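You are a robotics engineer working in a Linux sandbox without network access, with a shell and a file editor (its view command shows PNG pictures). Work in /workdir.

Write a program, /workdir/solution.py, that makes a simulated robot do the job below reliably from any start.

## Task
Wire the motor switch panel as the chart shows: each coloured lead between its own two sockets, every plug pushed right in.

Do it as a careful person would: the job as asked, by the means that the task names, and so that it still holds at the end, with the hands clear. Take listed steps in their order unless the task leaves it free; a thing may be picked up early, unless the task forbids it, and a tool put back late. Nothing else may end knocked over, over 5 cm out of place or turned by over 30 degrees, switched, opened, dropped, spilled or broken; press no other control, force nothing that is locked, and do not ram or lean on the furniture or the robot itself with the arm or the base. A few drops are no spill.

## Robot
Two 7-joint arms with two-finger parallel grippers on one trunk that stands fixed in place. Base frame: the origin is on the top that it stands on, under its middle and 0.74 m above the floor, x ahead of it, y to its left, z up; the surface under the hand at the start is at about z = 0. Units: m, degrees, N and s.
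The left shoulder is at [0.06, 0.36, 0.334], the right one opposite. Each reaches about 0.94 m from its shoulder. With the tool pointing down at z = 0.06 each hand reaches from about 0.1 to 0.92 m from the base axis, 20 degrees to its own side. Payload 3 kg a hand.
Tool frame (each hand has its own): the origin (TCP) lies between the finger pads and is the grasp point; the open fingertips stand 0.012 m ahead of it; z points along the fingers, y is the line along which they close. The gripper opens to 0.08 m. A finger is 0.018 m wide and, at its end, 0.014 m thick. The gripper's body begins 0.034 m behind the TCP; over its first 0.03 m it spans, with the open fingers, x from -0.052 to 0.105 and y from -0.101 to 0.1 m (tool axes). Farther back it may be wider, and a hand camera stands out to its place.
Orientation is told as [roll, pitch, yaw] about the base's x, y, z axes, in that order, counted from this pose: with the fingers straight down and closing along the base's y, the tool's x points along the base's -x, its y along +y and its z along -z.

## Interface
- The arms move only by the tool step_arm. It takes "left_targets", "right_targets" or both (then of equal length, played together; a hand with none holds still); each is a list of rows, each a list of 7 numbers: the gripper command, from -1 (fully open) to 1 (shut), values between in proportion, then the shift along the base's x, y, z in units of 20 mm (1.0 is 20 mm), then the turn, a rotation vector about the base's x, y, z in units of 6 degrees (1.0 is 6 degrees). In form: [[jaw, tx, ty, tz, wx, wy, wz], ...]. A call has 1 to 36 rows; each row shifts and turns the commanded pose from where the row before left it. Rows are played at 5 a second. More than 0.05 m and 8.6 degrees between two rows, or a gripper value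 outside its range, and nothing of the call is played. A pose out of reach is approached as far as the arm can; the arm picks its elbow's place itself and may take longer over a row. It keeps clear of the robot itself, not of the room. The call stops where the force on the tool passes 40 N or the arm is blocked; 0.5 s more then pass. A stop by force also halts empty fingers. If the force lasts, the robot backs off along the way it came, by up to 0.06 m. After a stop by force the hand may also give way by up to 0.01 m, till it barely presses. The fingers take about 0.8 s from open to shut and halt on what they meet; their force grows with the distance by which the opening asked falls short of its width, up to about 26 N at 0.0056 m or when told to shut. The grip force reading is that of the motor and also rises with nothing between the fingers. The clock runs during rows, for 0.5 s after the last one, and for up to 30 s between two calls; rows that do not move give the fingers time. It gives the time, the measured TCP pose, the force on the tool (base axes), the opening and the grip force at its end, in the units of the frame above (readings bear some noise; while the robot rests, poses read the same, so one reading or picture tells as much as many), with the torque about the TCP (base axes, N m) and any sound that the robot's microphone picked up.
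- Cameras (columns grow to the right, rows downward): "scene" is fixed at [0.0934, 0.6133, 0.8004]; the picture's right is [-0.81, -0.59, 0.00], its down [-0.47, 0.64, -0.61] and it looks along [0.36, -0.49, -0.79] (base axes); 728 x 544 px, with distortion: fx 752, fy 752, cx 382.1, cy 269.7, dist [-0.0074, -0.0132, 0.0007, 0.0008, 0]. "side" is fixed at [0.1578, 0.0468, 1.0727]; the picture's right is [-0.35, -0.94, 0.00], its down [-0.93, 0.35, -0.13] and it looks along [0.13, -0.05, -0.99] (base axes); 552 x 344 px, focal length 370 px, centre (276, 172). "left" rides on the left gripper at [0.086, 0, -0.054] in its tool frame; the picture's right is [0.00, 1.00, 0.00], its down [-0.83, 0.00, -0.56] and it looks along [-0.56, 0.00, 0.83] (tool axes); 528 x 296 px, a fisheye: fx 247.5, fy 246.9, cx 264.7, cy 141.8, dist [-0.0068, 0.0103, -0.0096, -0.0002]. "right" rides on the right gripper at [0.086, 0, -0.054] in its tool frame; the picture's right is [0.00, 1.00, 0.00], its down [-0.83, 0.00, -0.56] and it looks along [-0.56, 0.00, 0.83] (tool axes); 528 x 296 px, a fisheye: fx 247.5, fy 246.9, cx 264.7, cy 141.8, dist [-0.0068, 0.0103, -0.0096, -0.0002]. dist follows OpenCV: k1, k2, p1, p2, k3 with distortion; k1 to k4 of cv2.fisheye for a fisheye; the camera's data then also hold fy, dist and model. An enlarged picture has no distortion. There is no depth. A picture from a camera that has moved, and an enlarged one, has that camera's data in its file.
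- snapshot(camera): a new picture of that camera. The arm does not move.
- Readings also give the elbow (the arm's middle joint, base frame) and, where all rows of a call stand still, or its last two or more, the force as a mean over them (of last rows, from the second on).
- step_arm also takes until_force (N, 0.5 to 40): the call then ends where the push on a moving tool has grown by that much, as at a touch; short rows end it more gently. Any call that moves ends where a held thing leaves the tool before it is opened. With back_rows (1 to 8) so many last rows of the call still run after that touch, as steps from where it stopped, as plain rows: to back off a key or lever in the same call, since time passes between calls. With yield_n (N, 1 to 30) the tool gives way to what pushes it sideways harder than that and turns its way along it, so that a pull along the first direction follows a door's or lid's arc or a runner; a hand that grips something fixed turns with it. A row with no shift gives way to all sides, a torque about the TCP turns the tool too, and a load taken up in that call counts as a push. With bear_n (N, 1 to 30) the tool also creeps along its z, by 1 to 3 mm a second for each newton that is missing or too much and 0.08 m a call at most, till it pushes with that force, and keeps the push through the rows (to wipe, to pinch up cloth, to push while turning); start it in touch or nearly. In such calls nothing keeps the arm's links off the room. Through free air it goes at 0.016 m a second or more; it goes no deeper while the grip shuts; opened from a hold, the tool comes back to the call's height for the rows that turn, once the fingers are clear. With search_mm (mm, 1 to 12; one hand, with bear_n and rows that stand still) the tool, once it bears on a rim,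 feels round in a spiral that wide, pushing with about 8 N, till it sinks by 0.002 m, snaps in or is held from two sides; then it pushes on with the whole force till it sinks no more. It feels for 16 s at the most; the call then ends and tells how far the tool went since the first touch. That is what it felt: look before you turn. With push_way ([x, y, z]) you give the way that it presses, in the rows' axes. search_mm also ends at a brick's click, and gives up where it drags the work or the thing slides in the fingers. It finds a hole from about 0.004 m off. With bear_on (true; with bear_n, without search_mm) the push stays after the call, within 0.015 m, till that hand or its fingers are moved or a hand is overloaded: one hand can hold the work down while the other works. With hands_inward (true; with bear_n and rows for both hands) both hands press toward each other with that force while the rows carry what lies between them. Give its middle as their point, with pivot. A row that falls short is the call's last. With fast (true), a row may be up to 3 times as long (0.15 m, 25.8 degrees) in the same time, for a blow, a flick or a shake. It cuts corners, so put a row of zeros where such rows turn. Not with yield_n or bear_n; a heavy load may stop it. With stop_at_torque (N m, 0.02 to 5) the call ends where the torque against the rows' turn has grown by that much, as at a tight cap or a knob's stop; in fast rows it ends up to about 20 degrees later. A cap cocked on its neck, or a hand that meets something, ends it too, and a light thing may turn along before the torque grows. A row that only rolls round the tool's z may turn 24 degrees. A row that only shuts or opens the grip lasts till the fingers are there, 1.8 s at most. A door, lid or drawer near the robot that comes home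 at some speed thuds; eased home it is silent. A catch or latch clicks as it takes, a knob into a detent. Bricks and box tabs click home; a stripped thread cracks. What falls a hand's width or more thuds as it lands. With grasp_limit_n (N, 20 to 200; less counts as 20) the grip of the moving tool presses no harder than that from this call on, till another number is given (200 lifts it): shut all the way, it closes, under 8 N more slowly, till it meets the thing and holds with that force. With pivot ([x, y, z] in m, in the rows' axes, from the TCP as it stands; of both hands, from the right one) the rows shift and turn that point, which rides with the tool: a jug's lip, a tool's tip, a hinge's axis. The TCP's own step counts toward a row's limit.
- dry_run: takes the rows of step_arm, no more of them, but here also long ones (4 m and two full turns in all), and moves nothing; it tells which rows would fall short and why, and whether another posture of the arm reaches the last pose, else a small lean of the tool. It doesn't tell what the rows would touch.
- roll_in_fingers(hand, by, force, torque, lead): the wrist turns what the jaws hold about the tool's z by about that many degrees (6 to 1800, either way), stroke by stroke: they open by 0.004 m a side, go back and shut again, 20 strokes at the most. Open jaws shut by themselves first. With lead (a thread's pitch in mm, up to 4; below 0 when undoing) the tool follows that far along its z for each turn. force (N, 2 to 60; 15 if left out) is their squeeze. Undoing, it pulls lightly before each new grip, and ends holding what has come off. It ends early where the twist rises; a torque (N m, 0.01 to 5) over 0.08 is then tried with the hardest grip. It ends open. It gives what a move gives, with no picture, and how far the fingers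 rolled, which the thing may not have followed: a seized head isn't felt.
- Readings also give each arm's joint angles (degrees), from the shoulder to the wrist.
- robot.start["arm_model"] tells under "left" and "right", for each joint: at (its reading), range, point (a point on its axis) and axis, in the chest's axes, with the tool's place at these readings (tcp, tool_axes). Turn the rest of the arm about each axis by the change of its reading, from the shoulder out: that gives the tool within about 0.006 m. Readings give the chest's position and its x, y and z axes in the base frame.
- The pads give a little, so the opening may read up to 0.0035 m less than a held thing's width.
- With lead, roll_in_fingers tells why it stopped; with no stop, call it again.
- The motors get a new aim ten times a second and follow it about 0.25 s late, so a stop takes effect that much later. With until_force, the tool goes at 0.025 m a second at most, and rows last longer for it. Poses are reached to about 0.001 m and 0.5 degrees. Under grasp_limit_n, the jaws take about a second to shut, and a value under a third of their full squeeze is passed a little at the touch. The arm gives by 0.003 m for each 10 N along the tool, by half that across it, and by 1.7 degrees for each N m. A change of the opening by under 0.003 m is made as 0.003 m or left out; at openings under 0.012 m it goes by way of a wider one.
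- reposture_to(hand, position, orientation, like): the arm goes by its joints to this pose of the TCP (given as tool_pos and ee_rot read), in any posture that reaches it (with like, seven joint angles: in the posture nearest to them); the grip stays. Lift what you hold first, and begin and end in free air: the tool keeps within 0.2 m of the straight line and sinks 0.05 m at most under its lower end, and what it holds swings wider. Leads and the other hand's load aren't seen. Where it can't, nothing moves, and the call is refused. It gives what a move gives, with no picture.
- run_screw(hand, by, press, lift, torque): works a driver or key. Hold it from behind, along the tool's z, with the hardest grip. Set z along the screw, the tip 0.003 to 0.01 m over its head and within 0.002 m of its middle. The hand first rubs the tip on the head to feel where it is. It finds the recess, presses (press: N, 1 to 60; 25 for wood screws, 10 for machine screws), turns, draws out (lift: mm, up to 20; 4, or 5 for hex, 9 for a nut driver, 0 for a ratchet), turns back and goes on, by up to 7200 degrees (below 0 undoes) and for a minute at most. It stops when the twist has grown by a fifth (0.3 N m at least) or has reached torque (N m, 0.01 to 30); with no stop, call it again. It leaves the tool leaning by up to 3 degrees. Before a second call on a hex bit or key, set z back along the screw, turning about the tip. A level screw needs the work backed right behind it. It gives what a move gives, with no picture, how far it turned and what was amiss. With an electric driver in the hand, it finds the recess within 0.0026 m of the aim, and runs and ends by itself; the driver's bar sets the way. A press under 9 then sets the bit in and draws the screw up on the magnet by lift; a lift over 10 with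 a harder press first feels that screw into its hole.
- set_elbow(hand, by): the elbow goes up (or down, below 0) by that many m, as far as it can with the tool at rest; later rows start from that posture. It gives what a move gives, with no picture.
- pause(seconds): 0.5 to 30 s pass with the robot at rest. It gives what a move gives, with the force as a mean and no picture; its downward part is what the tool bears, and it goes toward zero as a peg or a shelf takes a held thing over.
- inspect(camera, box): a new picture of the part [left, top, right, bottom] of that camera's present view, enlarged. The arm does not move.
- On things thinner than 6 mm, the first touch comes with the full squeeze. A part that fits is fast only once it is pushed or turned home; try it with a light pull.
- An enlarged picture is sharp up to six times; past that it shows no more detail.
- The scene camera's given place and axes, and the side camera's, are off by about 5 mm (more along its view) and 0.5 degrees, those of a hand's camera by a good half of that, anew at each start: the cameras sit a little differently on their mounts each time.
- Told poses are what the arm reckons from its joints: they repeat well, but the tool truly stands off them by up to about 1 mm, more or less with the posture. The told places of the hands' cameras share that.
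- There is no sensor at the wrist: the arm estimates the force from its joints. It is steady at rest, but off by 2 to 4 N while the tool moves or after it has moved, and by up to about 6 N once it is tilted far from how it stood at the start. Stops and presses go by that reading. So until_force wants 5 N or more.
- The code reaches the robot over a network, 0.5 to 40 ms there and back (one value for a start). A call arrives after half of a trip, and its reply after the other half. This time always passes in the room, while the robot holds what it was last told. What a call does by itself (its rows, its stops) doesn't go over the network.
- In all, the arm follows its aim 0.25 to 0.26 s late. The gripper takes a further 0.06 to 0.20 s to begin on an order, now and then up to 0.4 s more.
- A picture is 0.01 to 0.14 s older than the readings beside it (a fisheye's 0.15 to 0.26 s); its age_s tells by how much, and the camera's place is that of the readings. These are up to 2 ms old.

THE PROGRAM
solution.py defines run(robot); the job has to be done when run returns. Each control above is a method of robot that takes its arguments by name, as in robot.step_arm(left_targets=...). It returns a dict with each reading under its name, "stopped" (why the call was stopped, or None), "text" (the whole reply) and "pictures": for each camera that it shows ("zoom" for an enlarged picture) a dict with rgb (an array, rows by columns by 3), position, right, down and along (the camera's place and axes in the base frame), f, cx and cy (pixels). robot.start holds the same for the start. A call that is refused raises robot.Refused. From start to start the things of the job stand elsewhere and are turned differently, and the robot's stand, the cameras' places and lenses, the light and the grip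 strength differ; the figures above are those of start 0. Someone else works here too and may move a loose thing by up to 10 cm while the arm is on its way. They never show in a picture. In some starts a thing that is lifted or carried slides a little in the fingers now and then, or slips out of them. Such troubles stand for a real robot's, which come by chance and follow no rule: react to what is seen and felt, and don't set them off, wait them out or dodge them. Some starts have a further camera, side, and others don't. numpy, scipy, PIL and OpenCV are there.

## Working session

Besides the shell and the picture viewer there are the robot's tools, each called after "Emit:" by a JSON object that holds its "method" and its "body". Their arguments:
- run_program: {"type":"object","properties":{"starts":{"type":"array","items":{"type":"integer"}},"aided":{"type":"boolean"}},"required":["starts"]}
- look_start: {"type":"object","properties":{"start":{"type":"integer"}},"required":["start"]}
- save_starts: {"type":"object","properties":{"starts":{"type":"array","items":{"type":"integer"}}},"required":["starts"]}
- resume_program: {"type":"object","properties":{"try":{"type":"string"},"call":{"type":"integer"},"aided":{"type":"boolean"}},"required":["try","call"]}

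Start 0 reads:
time_s: 0.0
left_tool_pos: [0.5221, 0.3201, 0.299]
left_ee_rot: [-0.1, 0.0, 0.2]
left_force: [0.0, 0.0, 0.0]
left_ft_torque: [0.0, 0.0, 0.0]
left_gripper_width: 0.0799
left_gripper_force: 0.1
left_joint angles: [0.6, -12.1, 4.2, 137.3, 1.1, 54.8, 4.2]
left_elbow: [0.0739, 0.354, 0.6597]
right_tool_pos: [0.6387, -0.1458, 0.3641]
right_ee_rot: [0.0, 0.0, 0.1]
right_force: [0.0, 0.0, 0.0]
right_ft_torque: [0.0, 0.0, 0.0]
right_gripper_width: 0.0799
right_gripper_force: 0.1
right_joint angles: [15.5, 10.9, 5.3, 99.8, -1.1, 69.4, 20.9]
right_elbow: [0.193, -0.3151, 0.629]
chest position: [-0.0001, -0.0, 0.3341]
chest axes: [[1.0, 0.0, 0.0], [0.0, 1.0, 0.0], [0.0, 0.0, 1.0]]
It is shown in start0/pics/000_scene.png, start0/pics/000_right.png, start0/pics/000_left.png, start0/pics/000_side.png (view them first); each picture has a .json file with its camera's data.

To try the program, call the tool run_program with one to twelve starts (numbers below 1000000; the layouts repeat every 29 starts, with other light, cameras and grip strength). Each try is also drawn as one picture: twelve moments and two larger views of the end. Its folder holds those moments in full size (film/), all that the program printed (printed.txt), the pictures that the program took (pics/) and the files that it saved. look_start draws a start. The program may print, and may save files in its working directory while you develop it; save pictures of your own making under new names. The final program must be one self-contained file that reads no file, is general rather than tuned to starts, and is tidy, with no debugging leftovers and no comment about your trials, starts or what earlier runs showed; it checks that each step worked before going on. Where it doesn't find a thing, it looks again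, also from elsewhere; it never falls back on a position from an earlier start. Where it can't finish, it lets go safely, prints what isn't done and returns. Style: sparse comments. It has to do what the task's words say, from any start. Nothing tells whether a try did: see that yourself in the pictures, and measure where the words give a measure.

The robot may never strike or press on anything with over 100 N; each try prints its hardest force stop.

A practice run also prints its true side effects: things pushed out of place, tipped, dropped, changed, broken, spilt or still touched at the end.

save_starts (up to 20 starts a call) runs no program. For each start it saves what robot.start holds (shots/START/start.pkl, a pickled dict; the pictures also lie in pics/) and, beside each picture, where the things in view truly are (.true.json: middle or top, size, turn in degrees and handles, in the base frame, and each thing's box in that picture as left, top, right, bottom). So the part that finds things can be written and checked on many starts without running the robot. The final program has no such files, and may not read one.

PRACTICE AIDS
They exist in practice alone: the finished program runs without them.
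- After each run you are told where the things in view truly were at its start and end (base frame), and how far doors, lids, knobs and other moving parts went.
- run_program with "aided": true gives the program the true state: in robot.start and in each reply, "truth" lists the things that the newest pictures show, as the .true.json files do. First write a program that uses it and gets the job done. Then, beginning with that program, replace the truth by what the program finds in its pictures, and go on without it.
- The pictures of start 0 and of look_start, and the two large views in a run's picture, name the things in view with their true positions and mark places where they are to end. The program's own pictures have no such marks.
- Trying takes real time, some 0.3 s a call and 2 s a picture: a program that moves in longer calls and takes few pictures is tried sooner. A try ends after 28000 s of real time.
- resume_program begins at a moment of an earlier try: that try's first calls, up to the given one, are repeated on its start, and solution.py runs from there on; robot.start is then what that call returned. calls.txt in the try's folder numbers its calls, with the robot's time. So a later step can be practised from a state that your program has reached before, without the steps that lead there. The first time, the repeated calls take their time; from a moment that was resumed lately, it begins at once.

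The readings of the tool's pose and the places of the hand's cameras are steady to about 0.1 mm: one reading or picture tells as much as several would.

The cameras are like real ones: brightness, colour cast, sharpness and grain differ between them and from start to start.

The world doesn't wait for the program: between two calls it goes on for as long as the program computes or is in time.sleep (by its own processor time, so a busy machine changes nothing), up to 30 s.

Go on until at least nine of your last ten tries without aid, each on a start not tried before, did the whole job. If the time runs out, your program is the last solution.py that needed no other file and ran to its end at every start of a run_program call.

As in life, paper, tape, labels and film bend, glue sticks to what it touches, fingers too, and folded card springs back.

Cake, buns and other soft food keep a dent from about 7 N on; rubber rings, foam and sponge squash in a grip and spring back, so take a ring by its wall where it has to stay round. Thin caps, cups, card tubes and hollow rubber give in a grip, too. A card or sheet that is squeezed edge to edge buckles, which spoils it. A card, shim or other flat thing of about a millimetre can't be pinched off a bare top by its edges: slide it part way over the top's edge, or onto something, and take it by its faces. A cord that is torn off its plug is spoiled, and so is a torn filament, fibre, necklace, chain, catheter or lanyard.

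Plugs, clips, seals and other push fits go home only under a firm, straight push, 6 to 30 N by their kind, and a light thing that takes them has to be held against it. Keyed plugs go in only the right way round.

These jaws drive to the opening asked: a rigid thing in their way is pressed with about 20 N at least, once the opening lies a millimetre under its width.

```bash
cd /workdir; ls -laR . | head -50; for f in start0/pics/*.json; do echo $f; cat $f; echo; done; nproc; free -g; python3 -V
```

```text
.:
total 16
drwxr-xr-x  4 agent agent 4096 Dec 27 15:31 .
drwxr-xr-x 22 root  root  4096 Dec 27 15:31 ..
drwxr-xr-x  2 agent agent 4096 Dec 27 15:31 pics
drwxr-xr-x  3 agent agent 4096 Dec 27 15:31 start0

./pics:
total 8
drwxr-xr-x 2 agent agent 4096 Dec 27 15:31 .
drwxr-xr-x 4 agent agent 4096 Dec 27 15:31 ..

./start0:
total 12
drwxr-xr-x 3 agent agent 4096 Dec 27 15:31 .
drwxr-xr-x 4 agent agent 4096 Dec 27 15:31 ..
drwxr-xr-x 2 agent agent 4096 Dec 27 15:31 pics

./start0/pics:
total 1424
drwxr-xr-x 2 agent agent   4096 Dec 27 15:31 .
drwxr-xr-x 3 agent agent   4096 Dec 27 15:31 ..
-rw-r--r-- 1 agent agent    267 Jan  1  1970 000_left.json
-rw-r--r-- 1 agent agent 240107 Jan  1  1970 000_left.png
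-rw-r--r-- 1 agent agent    274 Jan  1  1970 000_right.json
-rw-r--r-- 1 agent agent 261702 Jan  1  1970 000_right.png
-rw-r--r-- 1 agent agent    278 Jan  1  1970 000_scene.json
-rw-r--r-- 1 agent agent 625554 Jan  1  1970 000_scene.png
-rw-r--r-- 1 agent agent    199 Jan  1  1970 000_side.json
-rw-r--r-- 1 agent agent 301923 Jan  1  1970 000_side.png
start0/pics/000_left.json
{"position": [0.4372, 0.32, 0.3527], "right": [-0.0035, 1.0, -0.0024], "down": [0.8275, 0.0043, 0.5615], "along": [0.5615, 0.0, -0.8276], "f": 247.5, "cx": 264.7, "cy": 141.8, "fy": 246.9, "dist": [-0.0068, 0.0103, -0.0096, -0.0002], "model": "fisheye", "age_s": 0.2}
start0/pics/000_right.json
{"position": [0.5529, -0.1453, 0.4181], "right": [-0.0023, 1.0, -0.001], "down": [0.8267, 0.0024, 0.5627], "along": [0.5627, 0.0004, -0.8267], "f": 247.5, "cx": 264.7, "cy": 141.8, "fy": 246.9, "dist": [-0.0068, 0.0103, -0.0096, -0.0002], "model": "fisheye", "age_s": 0.185}
start0/pics/000_scene.json
{"position": [0.0934, 0.6133, 0.8004], "right": [-0.8086, -0.5883, 0.0], "down": [-0.4673, 0.6424, -0.6074], "along": [0.3574, -0.4912, -0.7944], "f": 752.0, "cx": 382.1, "cy": 269.7, "fy": 752.0, "dist": [-0.0074, -0.0132, 0.0007, 0.0008, 0], "model": "radial", "age_s": 0.096}
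start0/pics/000_side.json
{"position": [0.1578, 0.0468, 1.0727], "right": [-0.3538, -0.9353, 0.0], "down": [-0.9268, 0.3506, -0.1346], "along": [0.1259, -0.0476, -0.9909], "f": 370.2, "cx": 276.0, "cy": 172.0, "age_s": 0.084}
2
               total        used        free      shared  buff/cache   available
Mem:               3           0           3           0           0           3
Swap:              0           0           0
Python 3.13.15
```

View /workdir/start0/pics/000_scene.png

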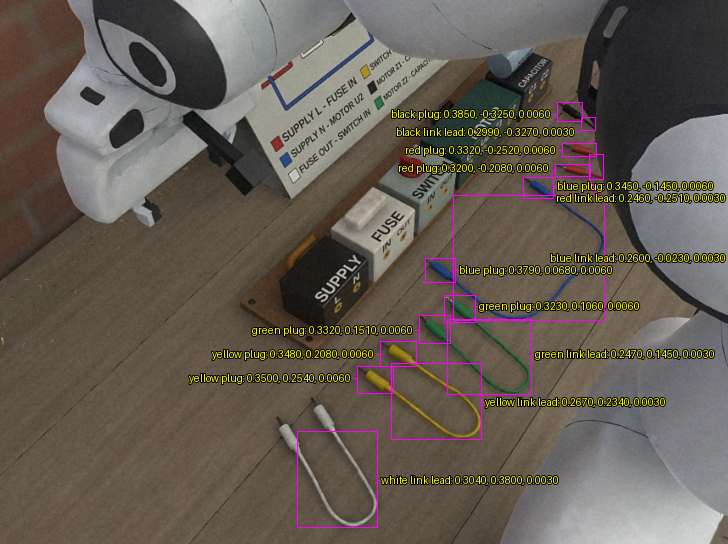

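View /workdir/start0/pics/000_right.png

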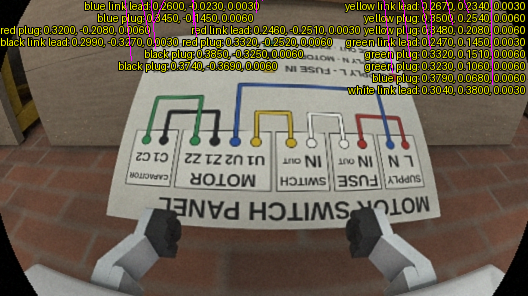

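View /workdir/start0/pics/000_left.png

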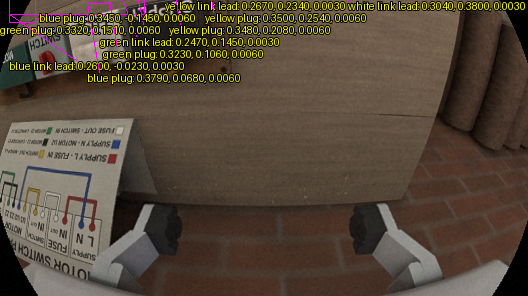

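View /workdir/start0/pics/000_side.png

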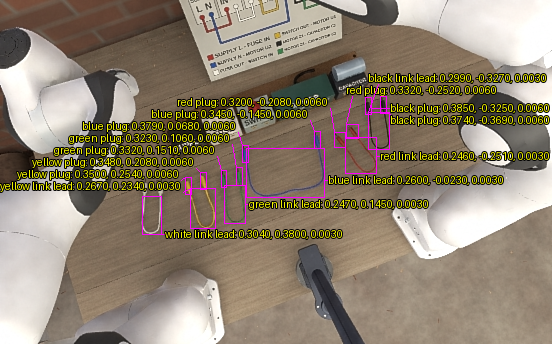

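Emit:
{"method": "save_starts", "body": {"starts": [0,1,2,3,4,5,6,7,8,9,10,11,12,13,14,15,16,17,18,19]}}

```text
shots/0: start.pkl, pics/000_scene.true.json, pics/000_right.true.json, pics/000_left.true.json, pics/000_side.true.json
shots/1: start.pkl, pics/000_scene.true.json, pics/000_right.true.json, pics/000_left.true.json, pics/000_side.true.json
shots/2: start.pkl, pics/000_scene.true.json, pics/000_right.true.json, pics/000_left.true.json, pics/000_side.true.json
shots/3: start.pkl, pics/000_scene.true.json, pics/000_right.true.json, pics/000_left.true.json, pics/000_side.true.json
shots/4: start.pkl, pics/000_scene.true.json, pics/000_right.true.json, pics/000_left.true.json, pics/000_side.true.json
shots/5: start.pkl, pics/000_scene.true.json, pics/000_right.true.json, pics/000_left.true.json, pics/000_side.true.json
shots/6: start.pkl, pics/000_scene.true.json, pics/000_right.true.json, pics/000_left.true.json, pics/000_side.true.json
shots/7: start.pkl, pics/000_scene.true.json, pics/000_right.true.json, pics/000_left.true.json, pics/000_side.true.json
shots/8: start.pkl, pics/000_scene.true.json, pics/000_right.true.json, pics/000_left.true.json, pics/000_side.true.json
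shots/9: start.pkl, pics/000_scene.true.json, pics/000_right.true.json, pics/000_left.true.json, pics/000_side.true.json
shots/10: start.pkl, pics/000_scene.true.json, pics/000_right.true.json, pics/000_left.true.json, pics/000_side.true.json
shots/11: start.pkl, pics/000_scene.true.json, pics/000_right.true.json, pics/000_left.true.json, pics/000_side.true.json
shots/12: start.pkl, pics/000_scene.true.json, pics/000_right.true.json, pics/000_left.true.json, pics/000_side.true.json
shots/13: start.pkl, pics/000_scene.true.json, pics/000_right.true.json, pics/000_left.true.json, pics/000_side.true.json
shots/14: start.pkl, pics/000_scene.true.json, pics/000_right.true.json, pics/000_left.true.json, pics/000_side.true.json
shots/15: start.pkl, pics/000_scene.true.json, pics/000_right.true.json, pics/000_left.true.json, pics/000_side.true.json
shots/16: start.pkl, pics/000_scene.true.json, pics/000_right.true.json, pics/000_left.true.json, pics/000_side.true.json
shots/17: start.pkl, pics/000_scene.true.json, pics/000_right.true.json, pics/000_left.true.json, pics/000_side.true.json
shots/18: start.pkl, pics/000_scene.true.json, pics/000_right.true.json, pics/000_left.true.json, pics/000_side.true.json
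shots/19: start.pkl, pics/000_scene.true.json, pics/000_right.true.json, pics/000_left.true.json, pics/000_side.true.json
```

Emit:
{"method": "save_starts", "body": {"starts": [20,21,22,23,24,25,26,27,28]}}

```text
shots/20: start.pkl, pics/000_scene.true.json, pics/000_right.true.json, pics/000_left.true.json, pics/000_side.true.json
shots/21: start.pkl, pics/000_scene.true.json, pics/000_right.true.json, pics/000_left.true.json, pics/000_side.true.json
shots/22: start.pkl, pics/000_scene.true.json, pics/000_right.true.json, pics/000_left.true.json, pics/000_side.true.json
shots/23: start.pkl, pics/000_scene.true.json, pics/000_right.true.json, pics/000_left.true.json, pics/000_side.true.json
shots/24: start.pkl, pics/000_scene.true.json, pics/000_right.true.json, pics/000_left.true.json, pics/000_side.true.json
shots/25: start.pkl, pics/000_scene.true.json, pics/000_right.true.json, pics/000_left.true.json, pics/000_side.true.json
shots/26: start.pkl, pics/000_scene.true.json, pics/000_right.true.json, pics/000_left.true.json, pics/000_side.true.json
shots/27: start.pkl, pics/000_scene.true.json, pics/000_right.true.json, pics/000_left.true.json, pics/000_side.true.json
shots/28: start.pkl, pics/000_scene.true.json, pics/000_right.true.json, pics/000_left.true.json, pics/000_side.true.json
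```

```bash
cd /workdir; ls shots/0 shots/0/pics; cat shots/0/pics/000_scene.true.json; echo; cat shots/0/pics/000_side.true.json; echo; cat shots/0/pics/000_right.true.json; python3 -c "
import pickle
d=pickle.load(open('shots/0/start.pkl','rb'))
for k,v in d.items():
    if k=='pictures':
        for c,p in v.items(): print(c,{a:(b if a!='rgb' else b.shape) for a,b in p.items()})
    else: print(k,':',v)
"; pip list 2>/dev/null
```

```text
shots/0:
pics
start.pkl

shots/0/pics:
000_left.json
000_left.png
000_left.true.json
000_right.json
000_right.png
000_right.true.json
000_scene.json
000_scene.png
000_scene.true.json
000_side.json
000_side.png
000_side.true.json
{"time_s": 0.0, "things": [{"name": "yellow link lead", "centre": [0.267, 0.234, 0.003], "corners": [[0.22, 0.224, 0.002], [0.324, 0.209, 0.006], [0.326, 0.255, 0.006], [0.222, 0.251, 0.002]], "top_z": 0.006, "box": [391, 363, 481, 439]}, {"name": "yellow plug", "centre": [0.35, 0.254, 0.006], "size": [0.012, 0.012, 0.052], "yaw": -92.0, "tilt": 90, "foot_top_z": [0.0, 0.012], "box": [357, 366, 393, 393]}, {"name": "yellow plug", "centre": [0.348, 0.208, 0.006], "size": [0.012, 0.012, 0.052], "yaw": -92.0, "tilt": 90, "foot_top_z": [0.0, 0.012], "box": [380, 341, 416, 366]}, {"name": "green link lead", "centre": [0.247, 0.145, 0.003], "corners": [[0.203, 0.135, 0.002], [0.3, 0.111, 0.006], [0.309, 0.156, 0.006], [0.206, 0.169, 0.002]], "top_z": 0.006, "box": [447, 319, 531, 394]}, {"name": "green plug", "centre": [0.332, 0.151, 0.006], "size": [0.012, 0.012, 0.052], "yaw": -102.0, "tilt": 90, "foot_top_z": [0.0, 0.012], "box": [419, 315, 450, 343]}, {"name": "green plug", "centre": [0.323, 0.106, 0.006], "size": [0.012, 0.012, 0.052], "yaw": -101.0, "tilt": 90, "foot_top_z": [0.0, 0.012], "box": [444, 295,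 475, 322]}, {"name": "blue link lead", "centre": [0.26, -0.023, 0.003], "corners": [[0.224, -0.115, 0.002], [0.321, -0.141, 0.006], [0.355, 0.071, 0.006], [0.257, 0.074, 0.002]], "top_z": 0.006, "box": [453, 195, 604, 320]}, {"name": "blue plug", "centre": [0.379, 0.068, 0.006], "size": [0.012, 0.012, 0.052], "yaw": -99.0, "tilt": 90, "foot_top_z": [0.0, 0.012], "box": [425, 258, 455, 282]}, {"name": "blue plug", "centre": [0.345, -0.145, 0.006], "size": [0.012, 0.012, 0.052], "yaw": -99.0, "tilt": 90, "foot_top_z": [0.0, 0.012], "box": [523, 177, 553, 198]}, {"name": "red link lead", "centre": [0.246, -0.251, 0.003], "corners": [[0.204, -0.245, 0.002], [0.212, -0.279, 0.002], [0.309, -0.258, 0.006], [0.297, -0.214, 0.006]], "top_z": 0.006, "box": [589, 154, 603, 179]}, {"name": "red plug", "centre": [0.32, -0.208, 0.006], "size": [0.012, 0.012, 0.052], "yaw": -75.0, "tilt": 90, "foot_top_z": [0.0, 0.012], "box": [555, 164, 590, 176]}, {"name": "red plug", "centre": [0.332, -0.252, 0.006], "size": [0.012, 0.012, 0.052], "yaw": -75.0, "tilt": 90, "foot_top_z": [0.0, 0.012], "box": [562, 143, 596, 156]}, {"name": "black link lead", "centre": [0.299, -0.327, 0.003], "corners": [[0.253, -0.332, 0.002], [0.351, -0.364, 0.006], [0.361, -0.319, 0.006], [0.264, -0.3, 0.002]], "top_z": 0.006, "box": [581, 117, 595, 130]}, {"name": "black plug", "centre": [0.385, -0.325, 0.006], "size": [0.012, 0.012, 0.052], "yaw": -103.0, "tilt": 90, "foot_top_z": [0.0, 0.012], "box": [557, 102, 582, 121]}, {"name": "black plug", "centre": [0.374, -0.369, 0.006], "size": [0.012, 0.012, 0.052], "yaw": -103.0, "tilt": 90, "foot_top_z": [0.0, 0.012]}, {"name": "white link lead", "centre": [0.304, 0.38, 0.003], "corners": [[0.257, 0.382, 0.002], [0.35, 0.337, 0.006], [0.366, 0.38, 0.006], [0.272, 0.412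, 0.002]], "top_z": 0.006, "box": [297, 431, 377, 527]}]}
{"time_s": 0.0, "things": [{"name": "yellow link lead", "centre": [0.267, 0.234, 0.003], "corners": [[0.22, 0.224, 0.002], [0.324, 0.209, 0.006], [0.326, 0.255, 0.006], [0.222, 0.251, 0.002]], "top_z": 0.006, "box": [190, 188, 215, 228]}, {"name": "yellow plug", "centre": [0.35, 0.254, 0.006], "size": [0.012, 0.012, 0.052], "yaw": -92.0, "tilt": 90, "foot_top_z": [0.0, 0.012], "box": [185, 177, 191, 194]}, {"name": "yellow plug", "centre": [0.348, 0.208, 0.006], "size": [0.012, 0.012, 0.052], "yaw": -92.0, "tilt": 90, "foot_top_z": [0.0, 0.012], "box": [200, 172, 206, 189]}, {"name": "green link lead", "centre": [0.247, 0.145, 0.003], "corners": [[0.203, 0.135, 0.002], [0.3, 0.111, 0.006], [0.309, 0.156, 0.006], [0.206, 0.169, 0.002]], "top_z": 0.006, "box": [224, 185, 245, 223]}, {"name": "green plug", "centre": [0.332, 0.151, 0.006], "size": [0.012, 0.012, 0.052], "yaw": -102.0, "tilt": 90, "foot_top_z": [0.0, 0.012], "box": [221, 170, 226, 187]}, {"name": "green plug", "centre": [0.323, 0.106, 0.006], "size": [0.012, 0.012, 0.052], "yaw": -101.0, "tilt": 90, "foot_top_z": [0.0, 0.012], "box": [236, 167, 242, 185]}, {"name": "blue link lead", "centre": [0.26, -0.023, 0.003], "corners": [[0.224, -0.115, 0.002], [0.321, -0.141, 0.006], [0.355, 0.071, 0.006], [0.257, 0.074, 0.002]], "top_z": 0.006, "box": [246, 148, 324, 197]}, {"name": "blue plug", "centre": [0.379, 0.068, 0.006], "size": [0.012, 0.012, 0.052], "yaw": -99.0, "tilt": 90, "foot_top_z": [0.0, 0.012], "box": [242, 145, 248, 162]}, {"name": "blue plug", "centre": [0.345, -0.145, 0.006], "size": [0.012, 0.012, 0.052], "yaw": -99.0, "tilt": 90, "foot_top_z": [0.0, 0.012], "box": [314, 131, 320, 148]}, {"name": "red link lead", "centre": [0.246, -0.251, 0.003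], "corners": [[0.204, -0.245, 0.002], [0.212, -0.279, 0.002], [0.309, -0.258, 0.006], [0.297, -0.214, 0.006]], "top_z": 0.006, "box": [345, 137, 376, 173]}, {"name": "red plug", "centre": [0.32, -0.208, 0.006], "size": [0.012, 0.012, 0.052], "yaw": -75.0, "tilt": 90, "foot_top_z": [0.0, 0.012], "box": [334, 132, 345, 147]}, {"name": "red plug", "centre": [0.332, -0.252, 0.006], "size": [0.012, 0.012, 0.052], "yaw": -75.0, "tilt": 90, "foot_top_z": [0.0, 0.012], "box": [346, 124, 358, 138]}, {"name": "black link lead", "centre": [0.299, -0.327, 0.003], "corners": [[0.253, -0.332, 0.002], [0.351, -0.364, 0.006], [0.361, -0.319, 0.006], [0.264, -0.3, 0.002]], "top_z": 0.006, "box": [368, 112, 389, 149]}, {"name": "black plug", "centre": [0.385, -0.325, 0.006], "size": [0.012, 0.012, 0.052], "yaw": -103.0, "tilt": 90, "foot_top_z": [0.0, 0.012], "box": [365, 97, 371, 114]}, {"name": "black plug", "centre": [0.374, -0.369, 0.006], "size": [0.012, 0.012, 0.052], "yaw": -103.0, "tilt": 90, "foot_top_z": [0.0, 0.012], "box": [380, 96, 386, 113]}, {"name": "white link lead", "centre": [0.304, 0.38, 0.003], "corners": [[0.257, 0.382, 0.002], [0.35, 0.337, 0.006], [0.366, 0.38, 0.006], [0.272, 0.412, 0.002]], "top_z": 0.006, "box": [142, 196, 161, 234]}]}
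{"time_s": 0.0, "things": [{"name": "yellow link lead", "centre": [0.267, 0.234, 0.003], "corners": [[0.22, 0.224, 0.002], [0.324, 0.209, 0.006], [0.326, 0.255, 0.006], [0.222, 0.251, 0.002]], "top_z": 0.006, "box": [443, -92, 476, -65]}, {"name": "yellow plug", "centre": [0.35, 0.254, 0.006], "size": [0.012, 0.012, 0.052], "yaw": -92.0, "tilt": 90, "foot_top_z": [0.0, 0.012], "box": [450, -81, 487, -39]}, {"name": "yellow plug", "centre": [0.348, 0.208, 0.006], "size": [0.012, 0.012, 0.052], "yaw": -92.0, "tilt": 90, "foot_top_z": [0.0, 0.012], "box": [434, -90, 471, -49]}, {"name": "green link lead", "centre": [0.247, 0.145, 0.003], "corners": [[0.203, 0.135, 0.002], [0.3, 0.111, 0.006], [0.309, 0.156, 0.006], [0.206, 0.169, 0.002]], "top_z": 0.006, "box": [428, -100, 434, -96]}, {"name": "green plug", "centre": [0.332, 0.151, 0.006], "size": [0.012, 0.012, 0.052], "yaw": -102.0, "tilt": 90, "foot_top_z": [0.0, 0.012], "box": [409, -106, 451, -67]}, {"name": "green plug", "centre": [0.323, 0.106, 0.006], "size": [0.012, 0.012, 0.052], "yaw": -101.0, "tilt": 90, "foot_top_z": [0.0, 0.012], "box": [392, -114, 429, -81]}, {"name": "blue link lead", "centre": [0.26, -0.023, 0.003], "corners": [[0.224, -0.115, 0.002], [0.321, -0.141, 0.006], [0.355, 0.071, 0.006], [0.257, 0.074, 0.002]], "top_z": 0.006, "box": [266, -135, 414, -86]}, {"name": "blue plug", "centre": [0.379, 0.068, 0.006], "size": [0.012, 0.012, 0.052], "yaw": -99.0, "tilt": 90, "foot_top_z": [0.0, 0.012], "box": [376, -98, 409, -63]}, {"name": "blue plug", "centre": [0.345, -0.145, 0.006], "size": [0.012, 0.012, 0.052], "yaw": -99.0, "tilt": 90, "foot_top_z": [0.0, 0.012], "box": [260, -128, 271, -104]}, {"name": "red link lead", "centre": [0.246, -0.251, 0.003], "corners": [[0.204, -0.245, 0.002], [0.212, -0.279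, 0.002], [0.309, -0.258, 0.006], [0.297, -0.214, 0.006]], "top_z": 0.006, "box": [191, -129, 196, -126]}, {"name": "red plug", "centre": [0.32, -0.208, 0.006], "size": [0.012, 0.012, 0.052], "yaw": -75.0, "tilt": 90, "foot_top_z": [0.0, 0.012], "box": [213, -134, 234, -112]}, {"name": "red plug", "centre": [0.332, -0.252, 0.006], "size": [0.012, 0.012, 0.052], "yaw": -75.0, "tilt": 90, "foot_top_z": [0.0, 0.012], "box": [182, -130, 211, -102]}, {"name": "black link lead", "centre": [0.299, -0.327, 0.003], "corners": [[0.253, -0.332, 0.002], [0.351, -0.364, 0.006], [0.361, -0.319, 0.006], [0.264, -0.3, 0.002]], "top_z": 0.006, "box": [123, -125, 175, -85]}, {"name": "black plug", "centre": [0.385, -0.325, 0.006], "size": [0.012, 0.012, 0.052], "yaw": -103.0, "tilt": 90, "foot_top_z": [0.0, 0.012], "box": [144, -98, 166, -70]}, {"name": "black plug", "centre": [0.374, -0.369, 0.006], "size": [0.012, 0.012, 0.052], "yaw": -103.0, "tilt": 90, "foot_top_z": [0.0, 0.012], "box": [118, -97, 144, -65]}, {"name": "white link lead", "centre": [0.304, 0.38, 0.003], "corners": [[0.257, 0.382, 0.002], [0.35, 0.337, 0.006], [0.366, 0.38, 0.006], [0.272, 0.412, 0.002]], "top_z": 0.006, "box": [490, -51, 495, -45]}]}stopped : None
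text : time_s: 0.0
left_tool_pos: [0.5221, 0.3201, 0.299]
left_ee_rot: [-0.1, 0.0, 0.2]
left_force: [0.0, 0.0, 0.0]
left_ft_torque: [0.0, 0.0, 0.0]
left_gripper_width: 0.0799
left_gripper_force: 0.1
left_joint angles: [0.6, -12.1, 4.2, 137.3, 1.1, 54.8, 4.2]
left_elbow: [0.0739, 0.354, 0.6597]
right_tool_pos: [0.6387, -0.1458, 0.3641]
right_ee_rot: [0.0, 0.0, 0.1]
right_force: [0.0, 0.0, 0.0]
right_ft_torque: [0.0, 0.0, 0.0]
right_gripper_width: 0.0799
right_gripper_force: 0.1
right_joint angles: [15.5, 10.9, 5.3, 99.8, -1.1, 69.4, 20.9]
right_elbow: [0.193, -0.3151, 0.629]
chest position: [-0.0001, -0.0, 0.3341]
chest axes: [[1.0, 0.0, 0.0], [0.0, 1.0, 0.0], [0.0, 0.0, 1.0]]
time_s : 0.0
left_tool_pos : [0.5221, 0.3201, 0.299]
left_ee_rot : [-0.1, 0.0, 0.2]
left_force : [0.0, 0.0, 0.0]
left_ft_torque : [0.0, 0.0, 0.0]
left_gripper_width : 0.0799
left_gripper_force : 0.1
left_joint angles : [0.6, -12.1, 4.2, 137.3, 1.1, 54.8, 4.2]
left_elbow : [0.0739, 0.354, 0.6597]
right_tool_pos : [0.6387, -0.1458, 0.3641]
right_ee_rot : [0.0, 0.0, 0.1]
right_force : [0.0, 0.0, 0.0]
right_ft_torque : [0.0, 0.0, 0.0]
right_gripper_width : 0.0799
right_gripper_force : 0.1
right_joint angles : [15.5, 10.9, 5.3, 99.8, -1.1, 69.4, 20.9]
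right_elbow : [0.193, -0.3151, 0.629]
chest position : [-0.0001, -0.0, 0.3341]
chest axes : [[1.0, 0.0, 0.0], [0.0, 1.0, 0.0], [0.0, 0.0, 1.0]]
scene {'position': array([0.0934, 0.6133, 0.8004]), 'right': array([-0.8086, -0.5883,  0.    ]), 'down': array([-0.4673,  0.6424, -0.6074]), 'along': array([ 0.3574, -0.4912, -0.7944]), 'f': 752.0, 'cx': 382.1, 'cy': 269.7, 'fy': 752.0, 'dist': array([-0.0074, -0.0132,  0.0007,  0.0008,  0.    ]), 'model': 'radial', 'age_s': 0.096, 'rgb': (544, 728, 3)}
right {'position': array([ 0.5529, -0.1453,  0.4181]), 'right': array([-0.0023,  1.    , -0.001 ]), 'down': array([0.8267, 0.0024, 0.5627]), 'along': array([ 5.627e-01,  4.000e-04, -8.267e-01]), 'f': 247.5, 'cx': 264.7, 'cy': 141.8, 'fy': 246.9, 'dist': array([-0.0068,  0.0103, -0.0096, -0.0002]), 'model': 'fisheye', 'age_s': 0.185, 'rgb': (296, 528, 3)}
left {'position': array([0.4372, 0.32  , 0.3527]), 'right': array([-0.0035,  1.    , -0.0024]), 'down': array([0.8275, 0.0043, 0.5615]), 'along': array([ 0.5615,  0.    , -0.8276]), 'f': 247.5, 'cx': 264.7, 'cy': 141.8, 'fy': 246.9, 'dist': array([-0.0068,  0.0103, -0.0096, -0.0002]), 'model': 'fisheye', 'age_s': 0.2, 'rgb': (296, 528, 3)}
side {'position': array([0.1578, 0.0468, 1.0727]), 'right': array([-0.3538, -0.9353,  0.    ]), 'down': array([-0.9268,  0.3506, -0.1346]), 'along': array([ 0.1259, -0.0476, -0.9909]), 'f': 370.2, 'cx': 276.0, 'cy': 172.0, 'age_s': 0.084, 'rgb': (344, 552, 3)}
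arm_model : {'left': {'at': [0.63, -12.05, 4.16, 137.28, 1.14, 54.76, 4.2], 'range': [[-164.0, 164.0], [-99.0, 99.0], [-164.0, 164.0], [6.0, 174.0], [-164.0, 164.0], [-33.0, 179.0], [-209.0, 119.0]], 'point': [[0.06, 0.36, 0.0], [0.06, 0.36, 0.0], [-0.006, 0.3607, 0.3091], [0.0744, 0.3539, 0.3263], [0.4346, 0.3266, 0.1719], [0.4346, 0.3266, 0.1719], [0.5223, 0.3203, 0.0649]], 'axis': [[0.0, 0.0, -1.0], [0.0109, 0.9999, 0.0], [0.2088, -0.0023, -0.978], [0.0818, 0.9965, 0.0151], [-0.8145, 0.0581, 0.5773], [0.0704, 0.9975, -0.001], [0.0004, 0.001, 1.0]], 'slides': [False, False, False, False, False, False, False], 'tcp': [0.5223, 0.3202, -0.0351], 'tool_axes': [[-1.0, -0.0029, 0.0004], [-0.0029, 1.0, -0.001], [-0.0004, -0.001, -1.0]]}, 'right': {'at': [15.45, 10.85, 5.29, 99.79, -1.07, 69.35, 20.94], 'range': [[-164.0, 164.0], [-99.0, 99.0], [-164.0, 164.0], [6.0, 174.0], [-164.0, 164.0], [-33.0, 179.0], [-209.0, 119.0]], 'point': [[0.06, -0.36, 0.0], [0.06, -0.36, 0.0], [0.1174, -0.3441, 0.3104], [0.1931, -0.3153, 0.2949], [0.5563, -0.1774, 0.237], [0.5563, -0.1774, 0.237], [0.6385, -0.1458, 0.1301]], 'axis': [[0.0, 0.0, 1.0], [-0.2664, 0.9639, 0.0], [0.1815, 0.0502, 0.9821], [-0.3525, 0.9356, 0.0174], [0.8738, 0.3357, -0.3518], [-0.3587, 0.9335, -0.0001], [0.0008, 0.0002, -1.0]], 'slides': [False, False, False, False, False, False, False], 'tcp': [0.6386, -0.1458, 0.0301], 'tool_axes': [[-1.0, -0.0014, -0.0008], [-0.0014, 1.0, 0.0002], [0.0008, 0.0002, -1.0]]}}
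```

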